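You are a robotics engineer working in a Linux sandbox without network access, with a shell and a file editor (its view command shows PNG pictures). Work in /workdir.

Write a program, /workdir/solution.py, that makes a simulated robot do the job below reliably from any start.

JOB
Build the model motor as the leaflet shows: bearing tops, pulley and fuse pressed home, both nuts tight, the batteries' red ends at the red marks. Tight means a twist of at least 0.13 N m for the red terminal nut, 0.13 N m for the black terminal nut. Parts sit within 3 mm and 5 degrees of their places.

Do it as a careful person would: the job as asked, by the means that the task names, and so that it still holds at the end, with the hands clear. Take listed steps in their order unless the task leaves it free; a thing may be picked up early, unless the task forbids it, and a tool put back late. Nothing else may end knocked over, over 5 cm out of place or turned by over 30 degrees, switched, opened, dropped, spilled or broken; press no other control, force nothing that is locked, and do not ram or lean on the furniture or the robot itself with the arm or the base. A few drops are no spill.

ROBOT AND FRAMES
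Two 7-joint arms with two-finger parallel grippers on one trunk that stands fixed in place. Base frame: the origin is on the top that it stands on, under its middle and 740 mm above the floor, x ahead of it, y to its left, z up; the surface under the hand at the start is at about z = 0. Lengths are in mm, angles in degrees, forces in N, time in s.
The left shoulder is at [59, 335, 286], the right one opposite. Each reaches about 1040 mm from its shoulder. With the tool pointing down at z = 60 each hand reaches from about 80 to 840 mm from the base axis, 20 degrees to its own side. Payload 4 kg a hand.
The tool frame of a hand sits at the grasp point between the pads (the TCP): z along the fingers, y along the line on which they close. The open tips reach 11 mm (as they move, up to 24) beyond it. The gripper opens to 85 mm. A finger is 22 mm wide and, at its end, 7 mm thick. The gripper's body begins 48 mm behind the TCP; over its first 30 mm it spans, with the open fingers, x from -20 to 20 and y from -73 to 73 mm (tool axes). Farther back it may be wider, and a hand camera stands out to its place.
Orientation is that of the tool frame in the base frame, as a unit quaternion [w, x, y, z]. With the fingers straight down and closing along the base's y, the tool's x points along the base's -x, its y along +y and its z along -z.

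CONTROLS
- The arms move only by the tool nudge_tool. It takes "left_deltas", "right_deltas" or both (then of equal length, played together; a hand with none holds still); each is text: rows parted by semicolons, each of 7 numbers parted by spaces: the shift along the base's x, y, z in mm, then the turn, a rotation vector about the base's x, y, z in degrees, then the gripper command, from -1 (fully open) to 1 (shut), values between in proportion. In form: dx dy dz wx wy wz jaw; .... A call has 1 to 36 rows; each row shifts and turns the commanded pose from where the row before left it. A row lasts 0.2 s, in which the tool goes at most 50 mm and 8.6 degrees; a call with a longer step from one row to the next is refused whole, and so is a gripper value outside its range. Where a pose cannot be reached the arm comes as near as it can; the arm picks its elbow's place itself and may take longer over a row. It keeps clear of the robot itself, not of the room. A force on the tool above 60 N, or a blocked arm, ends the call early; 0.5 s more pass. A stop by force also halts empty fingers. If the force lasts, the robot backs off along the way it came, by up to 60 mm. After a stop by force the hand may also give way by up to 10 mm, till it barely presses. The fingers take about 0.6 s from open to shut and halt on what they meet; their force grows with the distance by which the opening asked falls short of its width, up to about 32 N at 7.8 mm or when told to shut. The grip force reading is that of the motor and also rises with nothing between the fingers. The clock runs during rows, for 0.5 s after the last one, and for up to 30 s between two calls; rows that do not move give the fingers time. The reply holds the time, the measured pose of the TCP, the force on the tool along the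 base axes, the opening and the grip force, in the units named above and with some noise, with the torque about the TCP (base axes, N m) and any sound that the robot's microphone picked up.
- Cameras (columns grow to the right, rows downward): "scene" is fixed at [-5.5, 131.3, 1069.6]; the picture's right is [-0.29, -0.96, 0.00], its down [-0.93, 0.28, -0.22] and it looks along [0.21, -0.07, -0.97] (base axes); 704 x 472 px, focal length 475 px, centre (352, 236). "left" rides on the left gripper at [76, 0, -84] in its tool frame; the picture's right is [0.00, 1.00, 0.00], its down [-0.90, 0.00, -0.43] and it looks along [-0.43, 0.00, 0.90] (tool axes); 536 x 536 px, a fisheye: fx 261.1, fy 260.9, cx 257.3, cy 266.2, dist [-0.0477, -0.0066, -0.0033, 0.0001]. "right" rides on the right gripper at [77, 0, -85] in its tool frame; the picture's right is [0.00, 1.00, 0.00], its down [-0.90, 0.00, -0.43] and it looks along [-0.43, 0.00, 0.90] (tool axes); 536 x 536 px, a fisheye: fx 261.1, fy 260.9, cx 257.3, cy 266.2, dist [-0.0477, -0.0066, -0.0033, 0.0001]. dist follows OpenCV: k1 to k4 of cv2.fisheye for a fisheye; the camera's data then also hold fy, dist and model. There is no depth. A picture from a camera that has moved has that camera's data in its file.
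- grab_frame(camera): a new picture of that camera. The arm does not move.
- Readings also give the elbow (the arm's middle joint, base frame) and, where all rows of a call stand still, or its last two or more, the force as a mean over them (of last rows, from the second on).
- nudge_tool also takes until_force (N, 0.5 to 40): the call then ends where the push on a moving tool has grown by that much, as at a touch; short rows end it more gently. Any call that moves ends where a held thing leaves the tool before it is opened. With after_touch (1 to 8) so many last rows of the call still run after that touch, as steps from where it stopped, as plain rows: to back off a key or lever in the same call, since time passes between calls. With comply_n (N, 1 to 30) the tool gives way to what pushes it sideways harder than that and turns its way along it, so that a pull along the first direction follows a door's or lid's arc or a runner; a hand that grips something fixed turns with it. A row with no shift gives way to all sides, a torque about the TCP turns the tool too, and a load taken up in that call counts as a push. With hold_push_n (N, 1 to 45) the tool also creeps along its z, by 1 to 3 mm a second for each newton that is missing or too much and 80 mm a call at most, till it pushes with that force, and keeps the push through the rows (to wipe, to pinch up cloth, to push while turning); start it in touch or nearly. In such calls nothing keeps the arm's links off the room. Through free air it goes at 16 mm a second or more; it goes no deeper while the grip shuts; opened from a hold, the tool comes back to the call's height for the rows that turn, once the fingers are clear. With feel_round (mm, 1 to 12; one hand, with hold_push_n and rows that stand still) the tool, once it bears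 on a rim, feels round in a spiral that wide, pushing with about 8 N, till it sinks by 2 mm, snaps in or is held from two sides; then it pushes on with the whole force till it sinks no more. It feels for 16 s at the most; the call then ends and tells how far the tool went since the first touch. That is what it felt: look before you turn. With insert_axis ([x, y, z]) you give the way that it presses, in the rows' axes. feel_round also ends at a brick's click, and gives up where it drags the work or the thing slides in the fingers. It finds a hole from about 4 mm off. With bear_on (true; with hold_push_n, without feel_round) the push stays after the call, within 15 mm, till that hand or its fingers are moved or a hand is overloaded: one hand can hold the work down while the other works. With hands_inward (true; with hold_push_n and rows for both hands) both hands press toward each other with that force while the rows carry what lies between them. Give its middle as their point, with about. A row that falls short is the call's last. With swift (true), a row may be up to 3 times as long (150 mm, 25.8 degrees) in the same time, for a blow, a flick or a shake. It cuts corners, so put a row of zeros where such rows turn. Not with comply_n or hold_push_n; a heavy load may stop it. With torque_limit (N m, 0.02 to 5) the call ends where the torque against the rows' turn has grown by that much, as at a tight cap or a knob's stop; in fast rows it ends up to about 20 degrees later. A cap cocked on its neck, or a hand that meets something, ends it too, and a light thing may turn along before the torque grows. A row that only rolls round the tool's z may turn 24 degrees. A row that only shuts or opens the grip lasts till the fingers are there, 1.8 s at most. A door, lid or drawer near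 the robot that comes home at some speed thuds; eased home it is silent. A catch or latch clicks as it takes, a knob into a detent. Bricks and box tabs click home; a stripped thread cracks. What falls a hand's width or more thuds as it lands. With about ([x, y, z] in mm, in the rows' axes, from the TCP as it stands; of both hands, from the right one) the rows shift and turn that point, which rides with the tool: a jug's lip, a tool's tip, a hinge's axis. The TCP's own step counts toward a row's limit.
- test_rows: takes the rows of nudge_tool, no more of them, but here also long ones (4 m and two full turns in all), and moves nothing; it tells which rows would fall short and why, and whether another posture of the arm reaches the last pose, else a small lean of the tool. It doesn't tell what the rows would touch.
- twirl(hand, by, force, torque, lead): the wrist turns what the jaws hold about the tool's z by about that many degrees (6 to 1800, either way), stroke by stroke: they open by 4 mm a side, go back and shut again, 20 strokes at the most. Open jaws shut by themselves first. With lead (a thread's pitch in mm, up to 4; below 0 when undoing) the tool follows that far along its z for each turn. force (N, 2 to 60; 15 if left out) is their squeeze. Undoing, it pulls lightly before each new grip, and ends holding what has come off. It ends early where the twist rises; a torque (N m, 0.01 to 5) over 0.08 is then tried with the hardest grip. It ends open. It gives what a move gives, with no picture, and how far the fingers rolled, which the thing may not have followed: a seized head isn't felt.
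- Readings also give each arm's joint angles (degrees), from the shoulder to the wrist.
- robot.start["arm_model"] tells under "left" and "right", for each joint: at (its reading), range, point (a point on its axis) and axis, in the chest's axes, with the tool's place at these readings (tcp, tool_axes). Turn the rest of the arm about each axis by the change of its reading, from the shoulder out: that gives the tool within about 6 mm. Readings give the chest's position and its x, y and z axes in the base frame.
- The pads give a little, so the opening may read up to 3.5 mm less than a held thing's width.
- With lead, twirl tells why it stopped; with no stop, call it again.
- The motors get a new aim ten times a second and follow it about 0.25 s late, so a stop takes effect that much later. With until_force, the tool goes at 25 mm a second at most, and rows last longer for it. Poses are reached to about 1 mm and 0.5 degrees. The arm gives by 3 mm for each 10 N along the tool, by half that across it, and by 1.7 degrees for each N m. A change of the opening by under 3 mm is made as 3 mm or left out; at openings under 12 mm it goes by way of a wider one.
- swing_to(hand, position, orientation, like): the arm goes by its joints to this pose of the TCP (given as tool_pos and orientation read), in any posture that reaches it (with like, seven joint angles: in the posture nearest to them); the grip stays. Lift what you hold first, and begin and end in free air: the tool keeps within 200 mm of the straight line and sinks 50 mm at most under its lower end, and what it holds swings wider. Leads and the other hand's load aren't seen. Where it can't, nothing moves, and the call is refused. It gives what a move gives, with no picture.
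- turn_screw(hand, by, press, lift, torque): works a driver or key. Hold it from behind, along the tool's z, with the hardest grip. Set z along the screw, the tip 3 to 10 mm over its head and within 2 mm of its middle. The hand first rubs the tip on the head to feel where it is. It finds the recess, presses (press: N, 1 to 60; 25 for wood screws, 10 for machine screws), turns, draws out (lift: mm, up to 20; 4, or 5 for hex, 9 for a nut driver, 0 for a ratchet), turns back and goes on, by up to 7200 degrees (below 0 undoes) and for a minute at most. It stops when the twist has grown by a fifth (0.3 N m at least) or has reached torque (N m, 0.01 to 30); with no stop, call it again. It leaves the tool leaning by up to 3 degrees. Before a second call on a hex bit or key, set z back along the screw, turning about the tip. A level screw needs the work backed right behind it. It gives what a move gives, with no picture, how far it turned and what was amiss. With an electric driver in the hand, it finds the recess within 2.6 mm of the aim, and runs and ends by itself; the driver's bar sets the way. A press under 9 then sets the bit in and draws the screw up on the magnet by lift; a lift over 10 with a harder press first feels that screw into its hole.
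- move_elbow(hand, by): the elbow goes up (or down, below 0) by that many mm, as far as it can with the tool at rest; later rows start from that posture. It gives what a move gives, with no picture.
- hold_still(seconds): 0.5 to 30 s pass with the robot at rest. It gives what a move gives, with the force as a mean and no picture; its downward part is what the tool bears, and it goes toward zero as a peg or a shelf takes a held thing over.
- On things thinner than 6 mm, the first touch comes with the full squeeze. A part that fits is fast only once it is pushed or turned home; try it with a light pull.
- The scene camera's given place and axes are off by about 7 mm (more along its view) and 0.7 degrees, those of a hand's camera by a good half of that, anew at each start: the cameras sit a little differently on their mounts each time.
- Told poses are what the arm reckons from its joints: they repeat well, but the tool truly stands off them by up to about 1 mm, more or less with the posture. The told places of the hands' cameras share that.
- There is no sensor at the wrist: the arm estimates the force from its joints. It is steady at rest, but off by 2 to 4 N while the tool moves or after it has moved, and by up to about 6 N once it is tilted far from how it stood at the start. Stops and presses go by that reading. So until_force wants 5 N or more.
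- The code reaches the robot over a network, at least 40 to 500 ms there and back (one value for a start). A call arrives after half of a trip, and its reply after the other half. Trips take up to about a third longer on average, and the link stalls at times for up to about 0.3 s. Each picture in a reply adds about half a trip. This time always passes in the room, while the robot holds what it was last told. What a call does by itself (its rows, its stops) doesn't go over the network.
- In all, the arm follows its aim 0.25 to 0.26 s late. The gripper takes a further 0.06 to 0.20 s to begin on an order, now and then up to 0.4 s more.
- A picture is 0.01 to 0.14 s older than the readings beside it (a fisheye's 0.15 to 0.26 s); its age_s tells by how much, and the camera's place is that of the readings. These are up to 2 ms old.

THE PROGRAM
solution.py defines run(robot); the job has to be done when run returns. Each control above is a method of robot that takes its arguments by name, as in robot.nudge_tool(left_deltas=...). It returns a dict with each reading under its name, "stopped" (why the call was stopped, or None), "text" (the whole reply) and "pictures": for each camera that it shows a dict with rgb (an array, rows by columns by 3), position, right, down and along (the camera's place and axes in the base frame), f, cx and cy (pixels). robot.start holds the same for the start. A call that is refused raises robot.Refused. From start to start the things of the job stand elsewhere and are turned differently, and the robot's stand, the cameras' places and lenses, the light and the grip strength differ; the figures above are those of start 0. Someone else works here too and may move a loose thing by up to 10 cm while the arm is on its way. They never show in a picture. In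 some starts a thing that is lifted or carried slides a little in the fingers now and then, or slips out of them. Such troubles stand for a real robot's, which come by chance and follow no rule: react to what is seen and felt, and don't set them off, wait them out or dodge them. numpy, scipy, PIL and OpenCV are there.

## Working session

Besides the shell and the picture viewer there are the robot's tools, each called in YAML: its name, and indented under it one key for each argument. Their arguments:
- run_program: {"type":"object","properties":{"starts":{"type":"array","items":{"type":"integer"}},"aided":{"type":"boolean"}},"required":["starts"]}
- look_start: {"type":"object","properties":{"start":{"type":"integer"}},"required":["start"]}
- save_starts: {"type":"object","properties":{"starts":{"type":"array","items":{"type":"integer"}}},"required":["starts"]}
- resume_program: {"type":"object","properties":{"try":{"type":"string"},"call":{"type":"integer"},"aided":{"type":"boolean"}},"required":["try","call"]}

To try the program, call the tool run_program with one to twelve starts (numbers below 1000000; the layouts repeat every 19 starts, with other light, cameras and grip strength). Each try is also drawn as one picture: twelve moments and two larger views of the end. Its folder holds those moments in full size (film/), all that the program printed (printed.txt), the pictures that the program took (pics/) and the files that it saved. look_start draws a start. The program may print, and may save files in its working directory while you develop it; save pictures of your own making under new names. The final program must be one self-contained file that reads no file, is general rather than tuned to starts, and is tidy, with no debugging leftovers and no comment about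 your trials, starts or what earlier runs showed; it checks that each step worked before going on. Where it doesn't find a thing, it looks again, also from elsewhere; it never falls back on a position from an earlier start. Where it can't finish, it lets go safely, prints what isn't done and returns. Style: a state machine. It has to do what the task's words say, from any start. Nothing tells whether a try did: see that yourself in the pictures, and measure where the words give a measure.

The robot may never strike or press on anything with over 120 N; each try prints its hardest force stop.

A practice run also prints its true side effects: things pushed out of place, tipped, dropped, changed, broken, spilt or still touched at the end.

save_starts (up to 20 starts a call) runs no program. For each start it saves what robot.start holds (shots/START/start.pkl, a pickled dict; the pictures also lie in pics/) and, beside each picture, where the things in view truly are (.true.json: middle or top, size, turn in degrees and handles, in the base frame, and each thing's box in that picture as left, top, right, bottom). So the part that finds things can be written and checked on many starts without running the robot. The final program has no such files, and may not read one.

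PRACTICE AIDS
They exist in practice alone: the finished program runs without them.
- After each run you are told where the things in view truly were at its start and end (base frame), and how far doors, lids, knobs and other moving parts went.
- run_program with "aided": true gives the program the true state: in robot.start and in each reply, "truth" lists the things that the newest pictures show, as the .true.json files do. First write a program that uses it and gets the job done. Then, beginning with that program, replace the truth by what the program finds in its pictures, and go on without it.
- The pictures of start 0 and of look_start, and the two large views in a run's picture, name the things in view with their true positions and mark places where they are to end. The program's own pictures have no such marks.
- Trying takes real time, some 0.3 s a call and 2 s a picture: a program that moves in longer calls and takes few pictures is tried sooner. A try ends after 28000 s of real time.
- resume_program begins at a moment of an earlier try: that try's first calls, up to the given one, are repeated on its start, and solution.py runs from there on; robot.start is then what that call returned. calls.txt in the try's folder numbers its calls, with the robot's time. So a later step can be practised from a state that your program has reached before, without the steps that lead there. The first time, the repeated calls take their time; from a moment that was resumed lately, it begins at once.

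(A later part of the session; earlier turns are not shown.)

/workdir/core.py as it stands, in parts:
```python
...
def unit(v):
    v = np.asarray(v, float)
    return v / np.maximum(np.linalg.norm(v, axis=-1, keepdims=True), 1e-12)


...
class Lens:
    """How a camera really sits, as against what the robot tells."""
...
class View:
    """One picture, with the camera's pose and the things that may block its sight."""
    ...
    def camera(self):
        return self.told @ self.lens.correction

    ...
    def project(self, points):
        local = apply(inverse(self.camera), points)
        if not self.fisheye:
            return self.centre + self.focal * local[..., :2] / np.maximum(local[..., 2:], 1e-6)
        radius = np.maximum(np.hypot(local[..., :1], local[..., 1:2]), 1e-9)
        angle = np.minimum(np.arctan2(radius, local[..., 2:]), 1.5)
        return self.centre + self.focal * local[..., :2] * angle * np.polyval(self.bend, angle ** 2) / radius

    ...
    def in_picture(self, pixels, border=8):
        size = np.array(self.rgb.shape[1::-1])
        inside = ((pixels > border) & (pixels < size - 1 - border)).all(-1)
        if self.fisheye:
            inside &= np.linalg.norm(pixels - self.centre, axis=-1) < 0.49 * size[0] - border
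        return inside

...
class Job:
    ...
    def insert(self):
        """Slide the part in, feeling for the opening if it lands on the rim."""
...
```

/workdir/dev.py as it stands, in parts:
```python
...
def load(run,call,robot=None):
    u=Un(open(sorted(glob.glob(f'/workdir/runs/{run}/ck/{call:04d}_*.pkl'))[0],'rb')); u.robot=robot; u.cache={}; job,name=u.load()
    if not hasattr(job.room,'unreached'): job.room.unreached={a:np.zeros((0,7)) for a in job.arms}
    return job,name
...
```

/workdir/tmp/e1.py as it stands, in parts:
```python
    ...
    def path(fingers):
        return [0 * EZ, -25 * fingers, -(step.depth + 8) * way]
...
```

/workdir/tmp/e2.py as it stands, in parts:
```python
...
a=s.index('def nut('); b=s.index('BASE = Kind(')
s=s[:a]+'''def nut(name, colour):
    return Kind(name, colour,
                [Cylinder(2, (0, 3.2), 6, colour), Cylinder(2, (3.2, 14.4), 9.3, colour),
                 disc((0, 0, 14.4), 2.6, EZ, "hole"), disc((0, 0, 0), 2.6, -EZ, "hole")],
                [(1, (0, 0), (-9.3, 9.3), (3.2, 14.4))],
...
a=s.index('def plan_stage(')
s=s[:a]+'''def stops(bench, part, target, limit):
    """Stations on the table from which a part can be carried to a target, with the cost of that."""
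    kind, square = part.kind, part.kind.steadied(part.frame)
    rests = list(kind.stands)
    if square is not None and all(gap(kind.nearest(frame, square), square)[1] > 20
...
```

View /workdir/runs/035_start116/film.png

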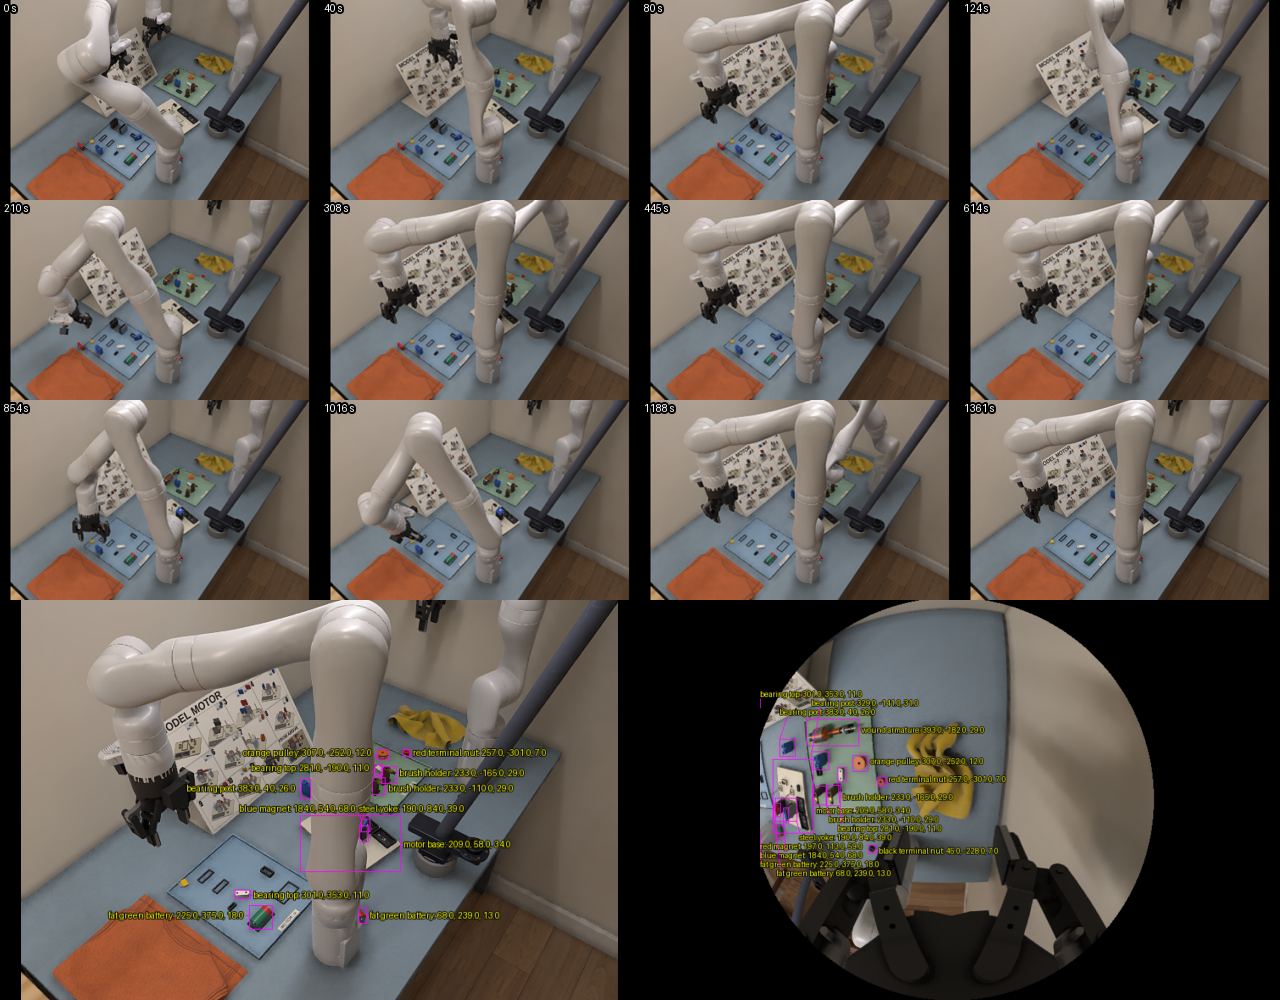

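```bash
cd /workdir && cat > tmp/ps.py <<'E'
"""ps.py run x,y,z width(mm) from to : crops of the run's own pics around a point"""
import sys,glob,json,cv2,numpy as np
sys.path.insert(0,'/workdir'); import core
run=sys.argv[1]; P=np.array(eval(sys.argv[2]),float); W=float(sys.argv[3]); a,b=int(sys.argv[4]),int(sys.argv[5]); cols=int(sys.argv[6]) if len(sys.argv)>6 else 6
S=1560//cols; tiles=[]
for f in sorted(glob.glob(f'/workdir/runs/{run}/pics/*.png'),key=lambda f:int(f.split('/')[-1].split('_')[0])):
    n=int(f.split('/')[-1].split('_')[0])
    if not a<=n<=b or 'scene' in f: continue
    p=json.load(open(f[:-3]+'json')); p['rgb']=cv2.imread(f)[:,:,::-1]; v=core.View(p,core.Lens())
    d=np.linalg.norm(P-v.eye)
    if d>330 or not v.in_picture(v.project(P[None]))[0]: continue
    z=core.unit(P-v.eye); x=core.unit(np.cross(v.camera[:3,1],z)); y=np.cross(z,x)
    g=np.linspace(-W/2,W/2,S); pts=P+g[None,:,None]*x+g[:,None,None]*y
    t=cv2.remap(cv2.imread(f),v.project(pts).astype(np.float32),None,cv2.INTER_CUBIC)
    cv2.putText(t,f.split('/')[-1][:-4],(3,14),0,0.5,(0,255,255),1); tiles.append(t)
while len(tiles)%cols: tiles.append(np.zeros((S,S,3),np.uint8))
cv2.imwrite('/workdir/tmp/a.png',np.vstack([np.hstack(tiles[i:i+cols]) for i in range(0,len(tiles),cols)])); print(len(tiles))
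E
./py tmp/ps.py 035_start116 191,88,35 140 150 470; ls runs/035_start116/pics | grep png | tr '\n' ' '
```

```text
54
000_left.png 000_right.png 000_scene.png 007_right.png 010_right.png 017_left.png 021_left.png 024_left.png 031_right.png 036_right.png 042_right.png 050_right.png 056_right.png 062_right.png 070_left.png 076_left.png 082_left.png 088_left.png 096_left.png 102_left.png 108_left.png 113_left.png 119_left.png 124_left.png 130_left.png 138_right.png 145_right.png 151_right.png 157_right.png 160_right.png 171_right.png 175_right.png 181_left.png 187_right.png 192_left.png 199_left.png 205_left.png 211_left.png 214_left.png 218_left.png 222_left.png 230_left.png 233_left.png 237_left.png 240_left.png 246_right.png 252_right.png 258_right.png 264_right.png 268_right.png 275_right.png 286_right.png 294_left.png 300_left.png 306_left.png 309_left.png 315_left.png 318_left.png 327_left.png 330_left.png 337_right.png 343_right.png 349_right.png 354_right.png 357_right.png 362_right.png 365_right.png 372_right.png 375_right.png 380_left.png 383_left.png 388_right.png 394_right.png 400_right.png 406_right.png 409_right.png 418_right.png 421_right.png 424_right.png 428_right.png 432_right.png 437_right.png 442_right.png 447_right.png 452_right.png 459_left.png 465_left.png 471_left.png 476_left.png 481_left.png 487_left.png 492_left.png 497_left.png 503_left.png 508_left.png 513_left.png 519_left.png 524_left.png 529_left.png 535_left.png 541_left.png 546_left.png 552_left.png 558_left.png 568_right.png 574_right.png 579_right.png 592_right.png 599_left.png 607_right.png 620_right.png 626_left.png 634_right.png 639_right.png 651_right.png 658_right.png 
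```

View /workdir/tmp/a.png

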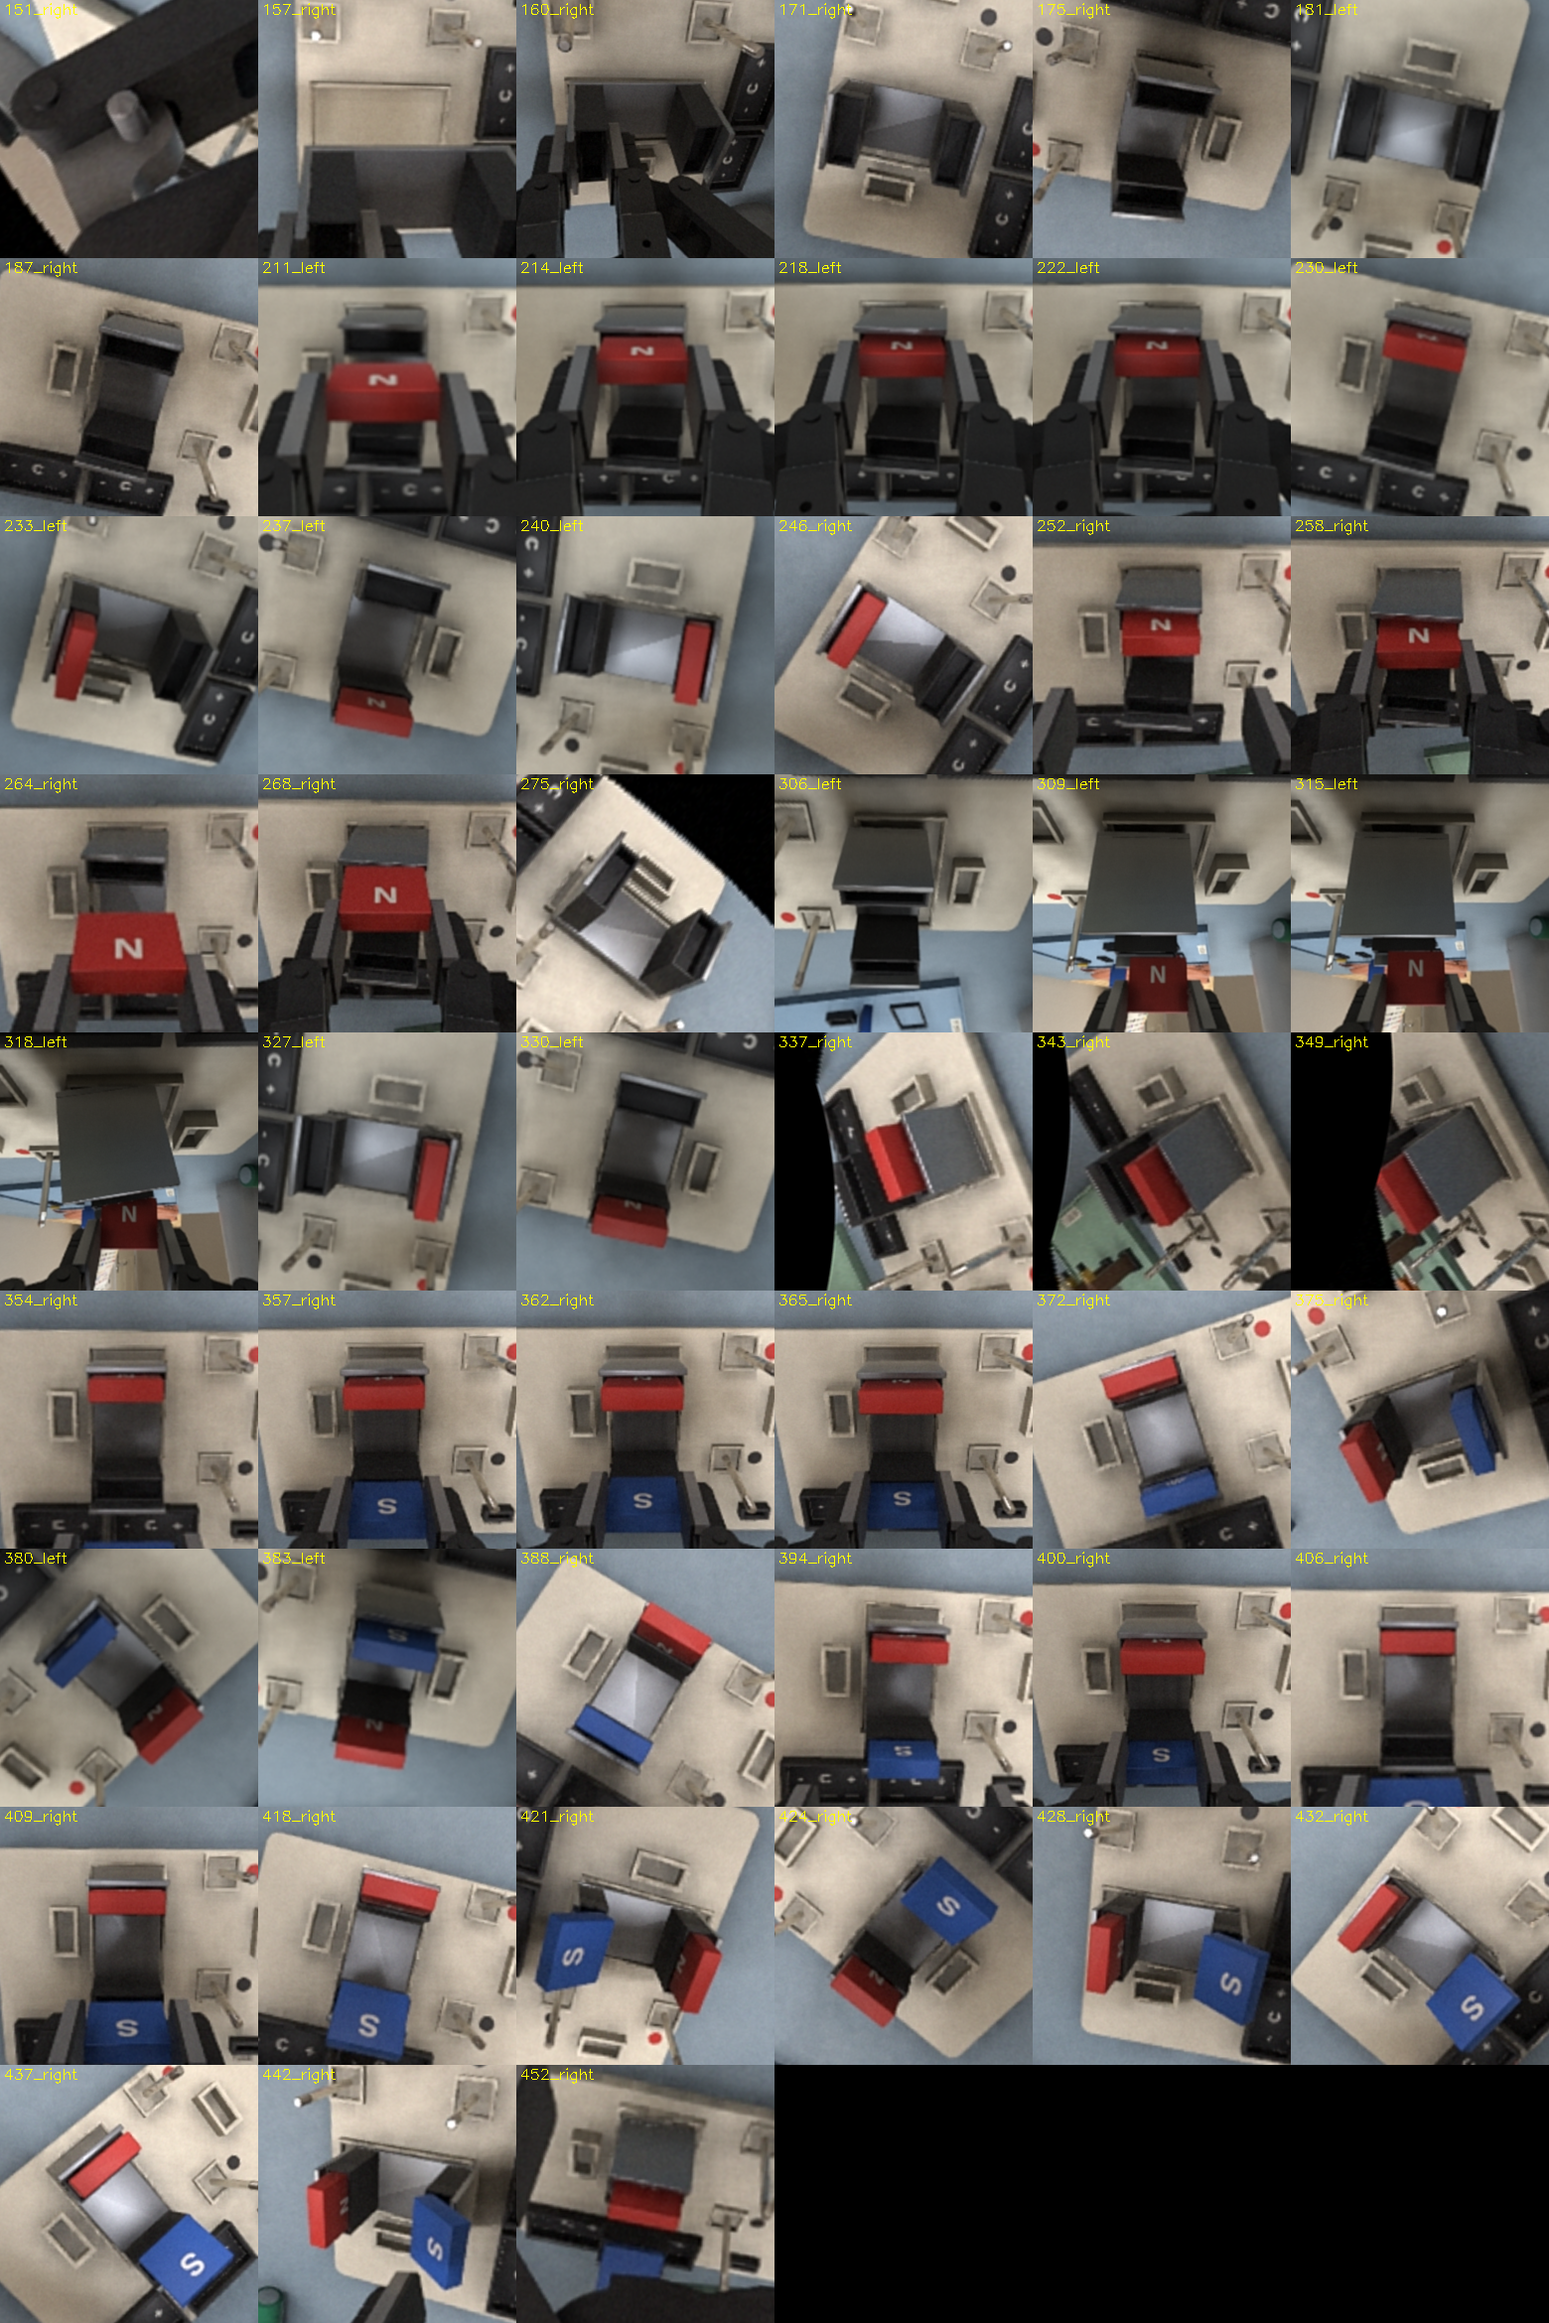

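```bash
cd /workdir && python - <<'E'
import numpy as np
a=np.radians(-12); R=np.array([[np.cos(a),-np.sin(a)],[np.sin(a),np.cos(a)]]); print(np.array([336,-266])+R@[56,-52])
E
ls runs/035_start117/pics | grep png | tail -110 | tr '\n' ' '; ./py tmp/ps.py 035_start117 380,-328,25 60 1090 1400 8
```

```text
[ 379.96485772 -328.50672992]
327_right.png 334_right.png 339_right.png 342_right.png 352_right.png 355_right.png 359_right.png 366_right.png 372_right.png 377_right.png 380_right.png 390_right.png 393_right.png 398_left.png 405_left.png 411_left.png 417_left.png 420_left.png 431_left.png 434_left.png 441_right.png 447_right.png 453_right.png 458_right.png 461_right.png 472_right.png 475_right.png 479_right.png 484_right.png 490_right.png 497_right.png 504_right.png 511_right.png 523_right.png 529_right.png 535_right.png 540_right.png 543_right.png 554_right.png 558_right.png 562_right.png 572_right.png 575_right.png 579_right.png 585_right.png 592_right.png 597_right.png 600_right.png 604_right.png 607_right.png 615_right.png 621_right.png 626_right.png 632_right.png 638_right.png 643_right.png 646_right.png 657_right.png 661_right.png 665_right.png 671_right.png 677_right.png 682_right.png 686_right.png 695_right.png 698_right.png 703_right.png 717_right.png 720_right.png 724_right.png 729_right.png 735_right.png 742_right.png 749_right.png 756_right.png 766_right.png 772_right.png 778_right.png 784_right.png 787_right.png 796_right.png 799_right.png 803_right.png 817_right.png 820_right.png 824_right.png 832_right.png 840_right.png 847_right.png 850_right.png 880_right.png 883_right.png 891_right.png 896_right.png 901_right.png 906_right.png 911_right.png 916_right.png 921_right.png 926_right.png 932_right.png 937_right.png 943_right.png 951_right.png 956_right.png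 966_right.png 974_right.png 982_right.png 987_right.png 990_right.png 32
```

View /workdir/tmp/a.png

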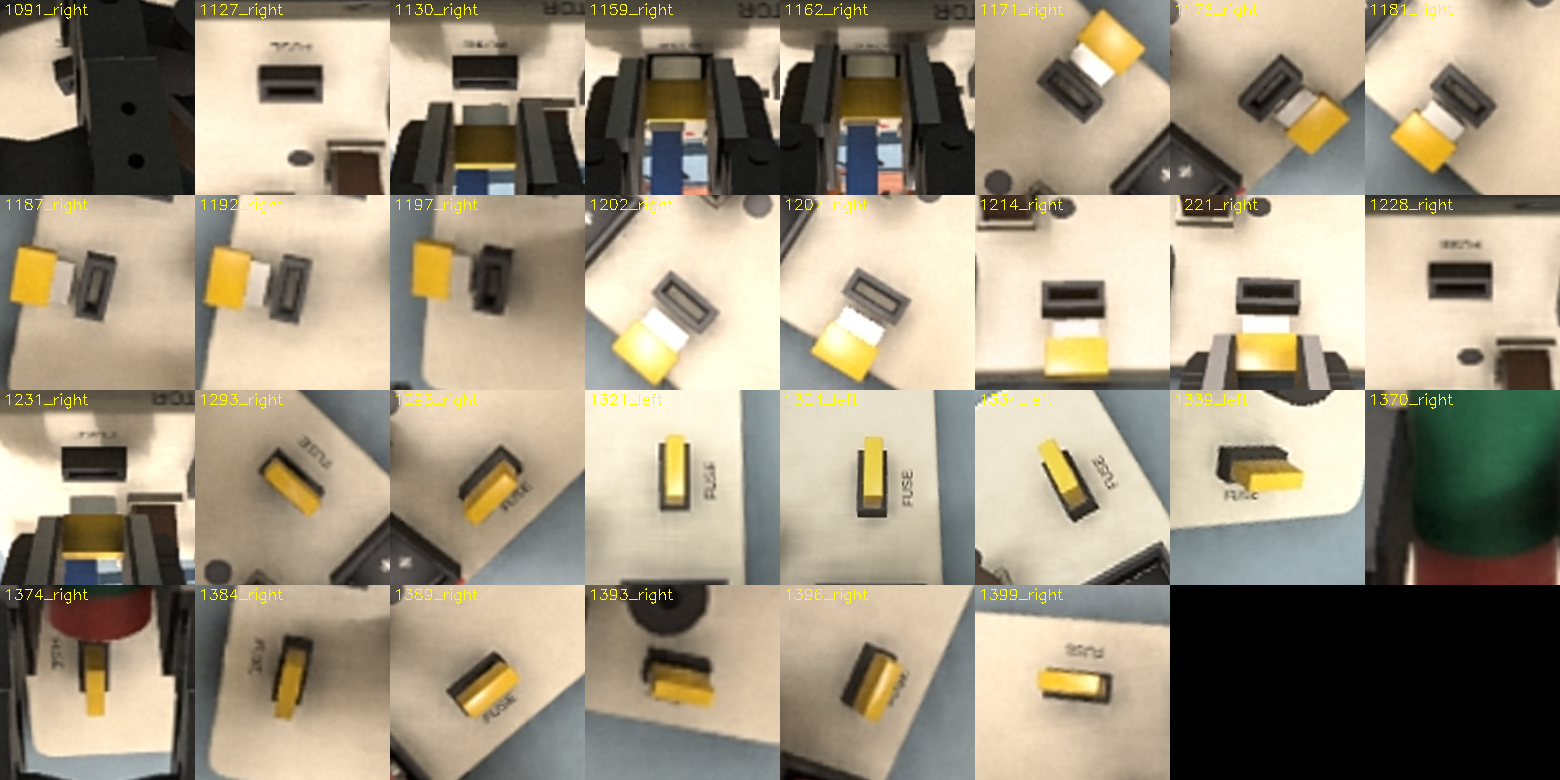

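```bash
cd /workdir && ./stub && cat solution.py
```

```text
2583 lines
import sys; sys.path.insert(0,'/workdir'); import dev
def run(robot): dev.main(robot)
```

run_program:
  starts: [116,117,115,104,105,109,110,106]
  aided: true

```text
start 116: the program ran to its end; ended at 2407 s after 1082 calls; force stops 0; side effects: none; picture: runs/036_start116/film.png
truly, at the start (base frame, mm): motor base middle [209.0, 58.0, 34.0], turned -13.0 degrees; steel yoke middle [383.0, 278.0, 28.0], turned -90.0 degrees; red magnet middle [446.0, 462.0, 15.0], turned 175.0 degrees; blue magnet middle [270.0, 270.0, 20.0], turned 62.0 degrees; bearing post middle [357.0, 431.0, 31.0], turned 90.0 degrees; bearing post middle [329.0, -141.0, 31.0], turned 89.0 degrees; wound armature middle [393.0, -182.0, 29.0], turned -97.0 degrees; brush holder middle [233.0, -110.0, 29.0], turned -90.0 degrees; brush holder middle [233.0, -165.0, 29.0], turned -90.0 degrees; fat green battery middle [225.0, 375.0, 18.0], turned -90.0 degrees; fat green battery middle [68.0, 239.0, 13.0], turned 158.0 degrees; bearing top middle [301.0, 353.0, 11.0], turned -48.0 degrees; bearing top middle [281.0, -190.0, 11.0], turned 79.0 degrees; orange pulley middle [307.0, -252.0, 12.0], turned 21.0 degrees; red terminal nut middle [257.0, -301.0, 7.0], turned 93.0 degrees; black terminal nut middle [45.0, -228.0, 7.0], turned -8.0 degrees
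truly, at the end (base frame, mm): motor base middle [210.0, 59.0, 34.0], turned -13.0 degrees; steel yoke middle [192.0, 89.0, 37.0], turned 168.0 degrees; red magnet middle [198.0, 117.0, 58.0], turned -12.0 degrees; blue magnet middle [186.0, 62.0, 58.0], turned -12.0 degrees; bearing post middle [276.0, 71.0, 41.0], turned -13.0 degrees; bearing post middle [155.0, 98.0, 41.0], turned -13.0 degrees; wound armature middle [222.0, 83.0, 58.0], turned -16.0 degrees; brush holder middle [253.0, 103.0, 38.0], turned -13.0 degrees; brush holder middle [241.0, 52.0, 38.0], turned 165.0 degrees; fat green battery middle [134.0, 24.0, 27.0], turned -12.0 degrees; fat green battery middle [193.0, 11.0, 27.0], turned -13.0 degrees; bearing top middle [155.0, 98.0, 68.0], turned -11.0 degrees; bearing top middle [276.0, 71.0, 68.0], turned -12.0 degrees; orange pulley middle [293.0, 67.0, 58.0], turned 77.0 degrees; red terminal nut middle [255.0, 113.0, 69.0], turned 1.0 degrees; black terminal nut middle [239.0, 42.0, 69.0], turned -162.0 degrees
red nut: the right arm was stopped in row 4 (right hand): the held thing left the tool; the commanded pose is now the measured one
front battery: the right arm was stopped (right hand): the held thing left the tool; the commanded pose is now the measured one
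The motor is built.

start 117: the program ran to its end; ended at 2107 s after 948 calls; force stops 0; side effects: none; picture: runs/036_start117/film.png
truly, at the start (base frame, mm): motor base middle [336.0, -259.0, 34.0], turned -10.0 degrees; steel yoke middle [433.0, -72.0, 28.0], turned -90.0 degrees; red magnet middle [462.0, -14.0, 20.0], turned 11.0 degrees; blue magnet middle [471.0, 77.0, 20.0], turned -151.0 degrees; bearing post middle [292.0, -8.0, 31.0], turned -81.0 degrees; bearing post middle [385.0, -396.0, 26.0], turned -67.0 degrees; wound armature middle [443.0, -532.0, 29.0], turned -97.0 degrees; brush holder middle [283.0, -460.0, 29.0], turned -90.0 degrees; brush holder middle [283.0, -515.0, 29.0], turned -90.0 degrees; fat green battery middle [127.0, -105.0, 13.0], turned -71.0 degrees; fat green battery middle [275.0, -62.0, 18.0], turned -90.0 degrees; bearing top middle [314.0, -64.0, 11.0], turned 19.0 degrees; bearing top middle [374.0, -540.0, 11.0], turned -134.0 degrees; orange pulley middle [363.0, -617.0, 12.0], turned -23.0 degrees; red terminal nut middle [310.0, -575.0, 12.0], turned -90.0 degrees; black terminal nut middle [91.0, -570.0, 7.0], turned -168.0 degrees
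truly, at the end (base frame, mm): motor base middle [337.0, -259.0, 34.0], turned -10.0 degrees; steel yoke middle [318.0, -230.0, 37.0], turned 170.0 degrees; red magnet middle [322.0, -203.0, 58.0], turned 170.0 degrees; blue magnet middle [313.0, -257.0, 58.0], turned 170.0 degrees; bearing post middle [280.0, -223.0, 41.0], turned 170.0 degrees; bearing post middle [402.0, -244.0, 41.0], turned -10.0 degrees; wound armature middle [349.0, -235.0, 58.0], turned -14.0 degrees; brush holder middle [368.0, -265.0, 38.0], turned 171.0 degrees; brush holder middle [377.0, -213.0, 38.0], turned -12.0 degrees; fat green battery middle [323.0, -308.0, 27.0], turned -10.0 degrees; fat green battery middle [262.0, -299.0, 27.0], turned -9.0 degrees; bearing top middle [280.0, -223.0, 68.0], turned -10.0 degrees; bearing top middle [402.0, -244.0, 68.0], turned -9.0 degrees; orange pulley middle [420.0, -248.0, 58.0], turned 80.0 degrees; red terminal nut middle [379.0, -204.0, 69.0], turned -33.0 degrees; black terminal nut middle [367.0, -275.0, 69.0], turned -91.0 degrees
pulley: the right arm was stopped in row 4 (right hand): the held thing left the tool; the commanded pose is now the measured one
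The motor is built.

start 115: the program ran to its end; ended at 2026 s after 893 calls; force stops 0; side effects: none; picture: runs/036_start115/film.png
truly, at the start (base frame, mm): motor base middle [270.0, 41.0, 34.0], turned 167.0 degrees; steel yoke middle [434.0, 219.0, 28.0], turned -90.0 degrees; red magnet middle [305.0, 206.0, 20.0], turned -69.0 degrees; blue magnet middle [389.0, 372.0, 20.0], turned -5.0 degrees; bearing post middle [478.0, 273.0, 31.0], turned 84.0 degrees; bearing post middle [392.0, -223.0, 31.0], turned -109.0 degrees; wound armature middle [443.0, -232.0, 29.0], turned -97.0 degrees; brush holder middle [283.0, -160.0, 29.0], turned -90.0 degrees; brush holder middle [290.0, -329.0, 29.0], turned -18.0 degrees; fat green battery middle [83.0, 217.0, 13.0], turned 107.0 degrees; fat green battery middle [148.0, 254.0, 13.0], turned -8.0 degrees; bearing top middle [339.0, 263.0, 11.0], turned 150.0 degrees; bearing top middle [394.0, -169.0, 11.0], turned -85.0 degrees; orange pulley middle [389.0, -318.0, 12.0], turned 75.0 degrees; red terminal nut middle [310.0, -275.0, 12.0], turned -90.0 degrees; black terminal nut middle [239.0, -246.0, 12.0], turned 160.0 degrees
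truly, at the end (base frame, mm): motor base middle [270.0, 44.0, 34.0], turned 166.0 degrees; steel yoke middle [287.0, 13.0, 37.0], turned -14.0 degrees; red magnet middle [280.0, -14.0, 58.0], turned 166.0 degrees; blue magnet middle [293.0, 40.0, 58.0], turned -14.0 degrees; bearing post middle [204.0, 34.0, 41.0], turned 166.0 degrees; bearing post middle [324.0, 4.0, 41.0], turned -14.0 degrees; wound armature middle [256.0, 21.0, 58.0], turned 169.0 degrees; brush holder middle [226.0, 1.0, 38.0], turned 168.0 degrees; brush holder middle [239.0, 52.0, 38.0], turned -14.0 degrees; fat green battery middle [288.0, 94.0, 27.0], turned 166.0 degrees; fat green battery middle [347.0, 77.0, 27.0], turned 166.0 degrees; bearing top middle [324.0, 4.0, 68.0], turned -13.0 degrees; bearing top middle [204.0, 34.0, 68.0], turned -14.0 degrees; orange pulley middle [186.0, 38.0, 58.0], turned 76.0 degrees; red terminal nut middle [224.0, -9.0, 69.0], turned -120.0 degrees; black terminal nut middle [241.0, 61.0, 69.0], turned 145.0 degrees
front bearing top: the fingers did not close on the part
The motor is built.

start 104: the program ran to its end; ended at 2809 s after 1105 calls; force stops 0; side effects: none; picture: runs/036_start104/film.png
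truly, at the start (base frame, mm): motor base middle [327.0, 15.0, 34.0], turned -99.0 degrees; steel yoke middle [433.0, 228.0, 28.0], turned -90.0 degrees; red magnet middle [288.0, 384.0, 20.0], turned 155.0 degrees; blue magnet middle [505.0, 317.0, 15.0], turned 81.0 degrees; bearing post middle [305.0, 269.0, 31.0], turned -21.0 degrees; bearing post middle [347.0, -160.0, 32.0], turned -90.0 degrees; wound armature middle [443.0, -232.0, 29.0], turned -98.0 degrees; brush holder middle [304.0, -281.0, 29.0], turned 129.0 degrees; brush holder middle [283.0, -215.0, 29.0], turned -90.0 degrees; fat green battery middle [275.0, 325.0, 18.0], turned -90.0 degrees; fat green battery middle [250.0, 286.0, 18.0], turned -179.0 degrees; bearing top middle [382.0, 282.0, 11.0], turned 129.0 degrees; bearing top middle [349.0, -229.0, 11.0], turned 71.0 degrees; orange pulley middle [375.0, -285.0, 12.0], turned -90.0 degrees; red terminal nut middle [296.0, -352.0, 9.0], turned -148.0 degrees; black terminal nut middle [242.0, -315.0, 12.0], turned 43.0 degrees
truly, at the end (base frame, mm): motor base middle [329.0, 13.0, 34.0], turned -99.0 degrees; steel yoke middle [358.0, 32.0, 37.0], turned 81.0 degrees; red magnet middle [386.0, 28.0, 58.0], turned 81.0 degrees; blue magnet middle [331.0, 36.0, 58.0], turned 81.0 degrees; bearing post middle [345.0, -53.0, 41.0], turned 81.0 degrees; bearing post middle [364.0, 70.0, 41.0], turned -99.0 degrees; wound armature middle [353.0, 1.0, 58.0], turned -96.0 degrees; brush holder middle [376.0, -27.0, 38.0], turned -102.0 degrees; brush holder middle [324.0, -19.0, 38.0], turned 81.0 degrees; fat green battery middle [280.0, 27.0, 27.0], turned -99.0 degrees; fat green battery middle [289.0, 88.0, 27.0], turned -100.0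 degrees; bearing top middle [364.0, 70.0, 68.0], turned -99.0 degrees; bearing top middle [345.0, -53.0, 68.0], turned 81.0 degrees; orange pulley middle [342.0, -71.0, 58.0], turned -9.0 degrees; red terminal nut middle [385.0, -29.0, 69.0], turned -120.0 degrees; black terminal nut middle [314.0, -17.0, 69.0], turned 82.0 degrees
fuse: a finger met something on its way down
fuse: a finger met something on its way down
fuse: a finger met something on its way down
fuse: there is no way to take the part
The motor is built.

start 105: the program ran to its end; ended at 1793 s after 857 calls; force stops 0; side effects: none; picture: runs/036_start105/film.png
truly, at the start (base frame, mm): motor base middle [333.0, 44.0, 34.0], turned -99.0 degrees; steel yoke middle [435.0, 218.0, 28.0], turned 96.0 degrees; red magnet middle [338.0, 250.0, 20.0], turned 71.0 degrees; blue magnet middle [314.0, 293.0, 20.0], turned 153.0 degrees; bearing post middle [486.0, 342.0, 31.0], turned -3.0 degrees; bearing post middle [315.0, -105.0, 26.0], turned -103.0 degrees; wound armature middle [443.0, -232.0, 29.0], turned -96.0 degrees; brush holder middle [283.0, -160.0, 29.0], turned -90.0 degrees; brush holder middle [283.0, -215.0, 29.0], turned -90.0 degrees; fat green battery middle [157.0, 209.0, 13.0], turned 38.0 degrees; fat green battery middle [275.0, 238.0, 18.0], turned -90.0 degrees; bearing top middle [361.0, 305.0, 11.0], turned -96.0 degrees; bearing top middle [347.0, -213.0, 11.0], turned -90.0 degrees; orange pulley middle [383.0, -317.0, 12.0], turned -68.0 degrees; red terminal nut middle [328.0, -265.0, 12.0], turned -170.0 degrees; black terminal nut middle [230.0, -304.0, 12.0], turned -134.0 degrees
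truly, at the end (base frame, mm): motor base middle [332.0, 43.0, 34.0], turned -99.0 degrees; steel yoke middle [361.0, 63.0, 37.0], turned -100.0 degrees; red magnet middle [389.0, 58.0, 58.0], turned -100.0 degrees; blue magnet middle [334.0, 67.0, 58.0], turned 80.0 degrees; bearing post middle [347.0, -22.0, 41.0], turned 81.0 degrees; bearing post middle [367.0, 100.0, 41.0], turned -99.0 degrees; wound armature middle [357.0, 33.0, 58.0], turned -104.0 degrees; brush holder middle [378.0, 4.0, 38.0], turned -102.0 degrees; brush holder middle [326.0, 11.0, 38.0], turned 81.0 degrees; fat green battery middle [280.0, 58.0, 27.0], turned -99.0 degrees; fat green battery middle [291.0, 119.0, 27.0], turned -99.0 degrees; bearing top middle [367.0, 100.0, 68.0], turned -99.0 degrees; bearing top middle [347.0, -22.0, 68.0], turned -99.0 degrees; orange pulley middle [345.0, -39.0, 58.0], turned -9.0 degrees; red terminal nut middle [388.0, 2.0, 69.0], turned 173.0 degrees; black terminal nut middle [317.0, 13.0, 69.0], turned 169.0 degrees
The motor is built.

start 109: the program ran to its end; ended at 2206 s after 1041 calls; force stops 0; side effects: none; picture: runs/036_start109/film.png
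truly, at the start (base frame, mm): motor base middle [279.0, -8.0, 34.0], turned -14.0 degrees; steel yoke middle [392.0, 183.0, 28.0], turned -33.0 degrees; red magnet middle [405.0, 265.0, 20.0], turned -90.0 degrees; blue magnet middle [429.0, 323.0, 20.0], turned -117.0 degrees; bearing post middle [322.0, 242.0, 31.0], turned 114.0 degrees; bearing post middle [331.0, -202.0, 31.0], turned -68.0 degrees; wound armature middle [393.0, -282.0, 29.0], turned -97.0 degrees; brush holder middle [233.0, -210.0, 29.0], turned -90.0 degrees; brush holder middle [361.0, -398.0, 24.0], turned 115.0 degrees; fat green battery middle [14.0, 193.0, 13.0], turned 26.0 degrees; fat green battery middle [59.0, 126.0, 13.0], turned 174.0 degrees; bearing top middle [261.0, 209.0, 11.0], turned 173.0 degrees; bearing top middle [297.0, -262.0, 11.0], turned -90.0 degrees; orange pulley middle [325.0, -335.0, 12.0], turned -90.0 degrees; red terminal nut middle [243.0, -360.0, 12.0], turned 156.0 degrees; black terminal nut middle [195.0, -309.0, 12.0], turned -67.0 degrees
truly, at the end (base frame, mm): motor base middle [280.0, -9.0, 34.0], turned -14.0 degrees; steel yoke middle [263.0, 23.0, 37.0], turned 166.0 degrees; red magnet middle [270.0, 50.0, 58.0], turned 166.0 degrees; blue magnet middle [257.0, -4.0, 58.0], turned -14.0 degrees; bearing post middle [226.0, 32.0, 41.0], turned -14.0 degrees; bearing post middle [346.0, 1.0, 41.0], turned -14.0 degrees; wound armature middle [293.0, 15.0, 58.0], turned -26.0 degrees; brush holder middle [324.0, 34.0, 38.0], turned -14.0 degrees; brush holder middle [311.0, -17.0, 38.0], turned 164.0 degrees; fat green battery middle [201.0, -42.0, 27.0], turned -14.0 degrees; fat green battery middle [262.0, -59.0, 27.0], turned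 -14.0 degrees; bearing top middle [226.0, 32.0, 68.0], turned 165.0 degrees; bearing top middle [346.0, 1.0, 68.0], turned -14.0 degrees; orange pulley middle [364.0, -3.0, 58.0], turned 75.0 degrees; red terminal nut middle [327.0, 43.0, 69.0], turned -47.0 degrees; black terminal nut middle [309.0, -26.0, 69.0], turned 84.0 degrees
pulley: the fingers did not close on the part
pulley: the part is not where it was
fuse: the part is not in its seat
The motor is built.

start 110: the program ran to its end; ended at 2123 s after 996 calls; force stops 0; side effects: none; picture: runs/036_start110/film.png
truly, at the start (base frame, mm): motor base middle [280.0, 38.0, 34.0], turned -96.0 degrees; steel yoke middle [383.0, 228.0, 28.0], turned -90.0 degrees; red magnet middle [376.0, 279.0, 20.0], turned -119.0 degrees; blue magnet middle [340.0, 305.0, 20.0], turned -88.0 degrees; bearing post middle [297.0, 220.0, 32.0], turned -90.0 degrees; bearing post middle [349.0, -208.0, 31.0], turned -161.0 degrees; wound armature middle [393.0, -232.0, 29.0], turned -98.0 degrees; brush holder middle [233.0, -160.0, 29.0], turned -90.0 degrees; brush holder middle [282.0, -272.0, 29.0], turned -3.0 degrees; fat green battery middle [186.0, 334.0, 18.0], turned -104.0 degrees; fat green battery middle [111.0, 237.0, 13.0], turned -71.0 degrees; bearing top middle [273.0, 260.0, 11.0], turned -31.0 degrees; bearing top middle [296.0, -231.0, 11.0], turned -105.0 degrees; orange pulley middle [325.0, -285.0, 12.0], turned -90.0 degrees; red terminal nut middle [284.0, -282.0, 12.0], turned -95.0 degrees; black terminal nut middle [236.0, -282.0, 12.0], turned 37.0 degrees
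truly, at the end (base frame, mm): motor base middle [279.0, 37.0, 34.0], turned -96.0 degrees; steel yoke middle [307.0, 58.0, 37.0], turned 84.0 degrees; red magnet middle [335.0, 56.0, 58.0], turned 84.0 degrees; blue magnet middle [280.0, 61.0, 58.0], turned 84.0 degrees; bearing post middle [298.0, -27.0, 41.0], turned 84.0 degrees; bearing post middle [311.0, 97.0, 41.0], turned 84.0 degrees; wound armature middle [304.0, 27.0, 58.0], turned -87.0 degrees; brush holder middle [275.0, 5.0, 38.0], turned 83.0 degrees; brush holder middle [328.0, 0.0, 38.0], turned -98.0 degrees; fat green battery middle [235.0, 110.0, 27.0], turned -96.0 degrees; fat green battery middle [229.0, 47.0, 27.0], turned -96.0 degrees; bearing top middle [311.0, 97.0, 68.0], turned 84.0 degrees; bearing top middle [298.0, -27.0, 68.0], turned 84.0 degrees; orange pulley middle [296.0, -45.0, 58.0], turned -6.0 degrees; red terminal nut middle [337.0, -1.0, 69.0], turned 147.0 degrees; black terminal nut middle [266.0, 6.0, 69.0], turned -93.0 degrees
red nut: the part has not been found
fuse: the fingers did not close on the part
fuse: the part is not where it was
The motor is built.

start 106: the program ran to its end; ended at 1275 s after 728 calls; force stops 0; side effects: none; picture: runs/036_start106/film.png
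truly, at the start (base frame, mm): motor base middle [222.0, -18.0, 34.0], turned -62.0 degrees; steel yoke middle [376.0, 190.0, 28.0], turned -89.0 degrees; red magnet middle [321.0, 324.0, 20.0], turned -93.0 degrees; blue magnet middle [319.0, 201.0, 20.0], turned -89.0 degrees; bearing post middle [456.0, 244.0, 26.0], turned -177.0 degrees; bearing post middle [344.0, -255.0, 31.0], turned 25.0 degrees; wound armature middle [393.0, -282.0, 29.0], turned -97.0 degrees; brush holder middle [233.0, -210.0, 29.0], turned -90.0 degrees; brush holder middle [234.0, -265.0, 29.0], turned -90.0 degrees; fat green battery middle [204.0, 334.0, 18.0], turned -141.0 degrees; fat green battery middle [100.0, 237.0, 13.0], turned -71.0 degrees; bearing top middle [296.0, 259.0, 11.0], turned -179.0 degrees; bearing top middle [276.0, -307.0, 11.0], turned -11.0 degrees; orange pulley middle [325.0, -323.0, 12.0], turned -44.0 degrees; red terminal nut middle [257.0, -356.0, 12.0], turned -1.0 degrees; black terminal nut middle [232.0, -400.0, 9.0], turned 12.0 degrees
truly, at the end (base frame, mm): motor base middle [222.0, -18.0, 34.0], turned -62.0 degrees; steel yoke middle [333.0, 191.0, 40.0], turned -92.0 degrees; red magnet middle [321.0, 324.0, 20.0], turned -93.0 degrees; blue magnet middle [308.0, 202.0, 17.0], turned -83.0 degrees; bearing post middle [456.0, 244.0, 26.0], turned -177.0 degrees; bearing post middle [344.0, -255.0, 31.0], turned 25.0 degrees; wound armature middle [393.0, -282.0, 29.0], turned -97.0 degrees; brush holder middle [233.0, -210.0, 29.0], turned -90.0 degrees; brush holder middle [234.0, -265.0, 29.0], turned -90.0 degrees; fat green battery middle [204.0, 334.0, 18.0], turned -141.0 degrees; fat green battery middle [100.0, 237.0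, 13.0], turned -71.0 degrees; bearing top middle [296.0, 259.0, 11.0], turned -179.0 degrees; bearing top middle [276.0, -307.0, 11.0], turned -11.0 degrees; orange pulley middle [325.0, -323.0, 12.0], turned -44.0 degrees; red terminal nut middle [257.0, -356.0, 12.0], turned -1.0 degrees; black terminal nut middle [232.0, -400.0, 9.0], turned 12.0 degrees
yoke: the left arm was stopped in row 4 (left hand): the held thing left the tool; the commanded pose is now the measured one
yoke: the part has not been found
yoke: the part is not where it was
yoke: the part has not been found
yoke: the part is not where it was
yoke: the part has not been found
yoke: the part is not where it was
Not done: yoke, red magnet, blue magnet, rear post, front post, armature, rear bearing top, front bearing top, pulley, red side brush holder, black side brush holder, red nut, black nut, fuse, rear battery, front battery
```

```bash
cd /workdir; cat lg sl tr; ./lg 036_start106 100 330 | cut -c1-220 | head -120
```

```text
#!/bin/bash
# lg run from to [exclude-regex]
awk -v a=${2:-0} -v b=${3:-99999} '{ if (match($0,/^\[[0-9]+ /)) n=substr($0,2,RLENGTH-2)+0; if (n>=a && n<=b) print }' /workdir/runs/$1/log.txt | grep -Ev "${4:-== (sight|prepare|approach|choose|carry|insert|recover)|steady|T part|base 0\.[5-9]}" | sed -E 's/^\[([0-9]+) [0-9]+s\]/\1/; s/array//g; s/  +/ /g; s/([0-9]\.[0-9]{2})[0-9]+/\1/g' | cut -c1-170
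#!/bin/bash
# sl run step [extra-exclude] : log from the first sight of a step
n=$(grep -m1 "== sight $2" runs/$1/log.txt | sed -E 's/^\[([0-9]+).*/\1/'); ./lg $1 $n 99999 "== (sight|prepare|approach|choose|carry|insert|recover|take)|steady|base 0\.[5-9]|stop |first|stock|T part${3:+|$3}"
#!/bin/bash
# tr run [before] : the lines before each TROUBLE
./lg $1 0 99999 "== (sight|prepare|approach|choose|carry|insert|recover|take|pick)|steady|base 0\.[5-9]|stop |first|stock" | grep -B${2:-5} TROUBLE | cut -c1-150
104 stock [('brush holder', 0.55, ([ 233., -209., 28.]))] []
117 stock [] []
124 refind (0.54, ([375.7, 190.3, 26.9]), ([1.5, 0.9]), 4.2)
124 first 0.0 0.73
124 plan left 0.73 39.6 54 [0, 0] [ 0. 29.5 37.5] 
131 refind (0.56, ([375.5, 190.1, 27.8]), ([0.3, 0.6]), 4.9)
131 == pick yoke
135 closed 40.0 39.6 [0. 0.4 0.4]
137 grasp 0.61 [-0.24 -0.48 0.02]
137 T inhand [ 0.9 -0.4 -0.8] tilt 0 0
139 TROUBLE the left arm was stopped in row 4 (left hand): the held thing left the tool; the commanded pose is now the measured one
139 == take_stock yoke
139 stock [] ['yoke']
154 stock [] ['yoke']
173 stock [('yoke', 0.4, ([167., 33., 37.]))] []
183 stock [] ['yoke']
198 stock [('yoke', 0.37, ([310., -71., 53.]))] []
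207 stock [] ['yoke']
224 stock [] ['yoke']
235 stock [] ['yoke']
247 stock [] ['yoke']
258 stock [] ['yoke']
275 stock [] ['yoke']
287 stock [] ['yoke']
287 TROUBLE the part has not been found
288 == take_stock yoke
288 stock [] ['yoke']
307 stock [('yoke', 0.37, ([163., 15., 32.]))] []
317 stock [] []
```

```bash
cd /workdir && ./py tmp/ps.py 036_start106 333,191,30 150 100 420 7
```

```text
28
```

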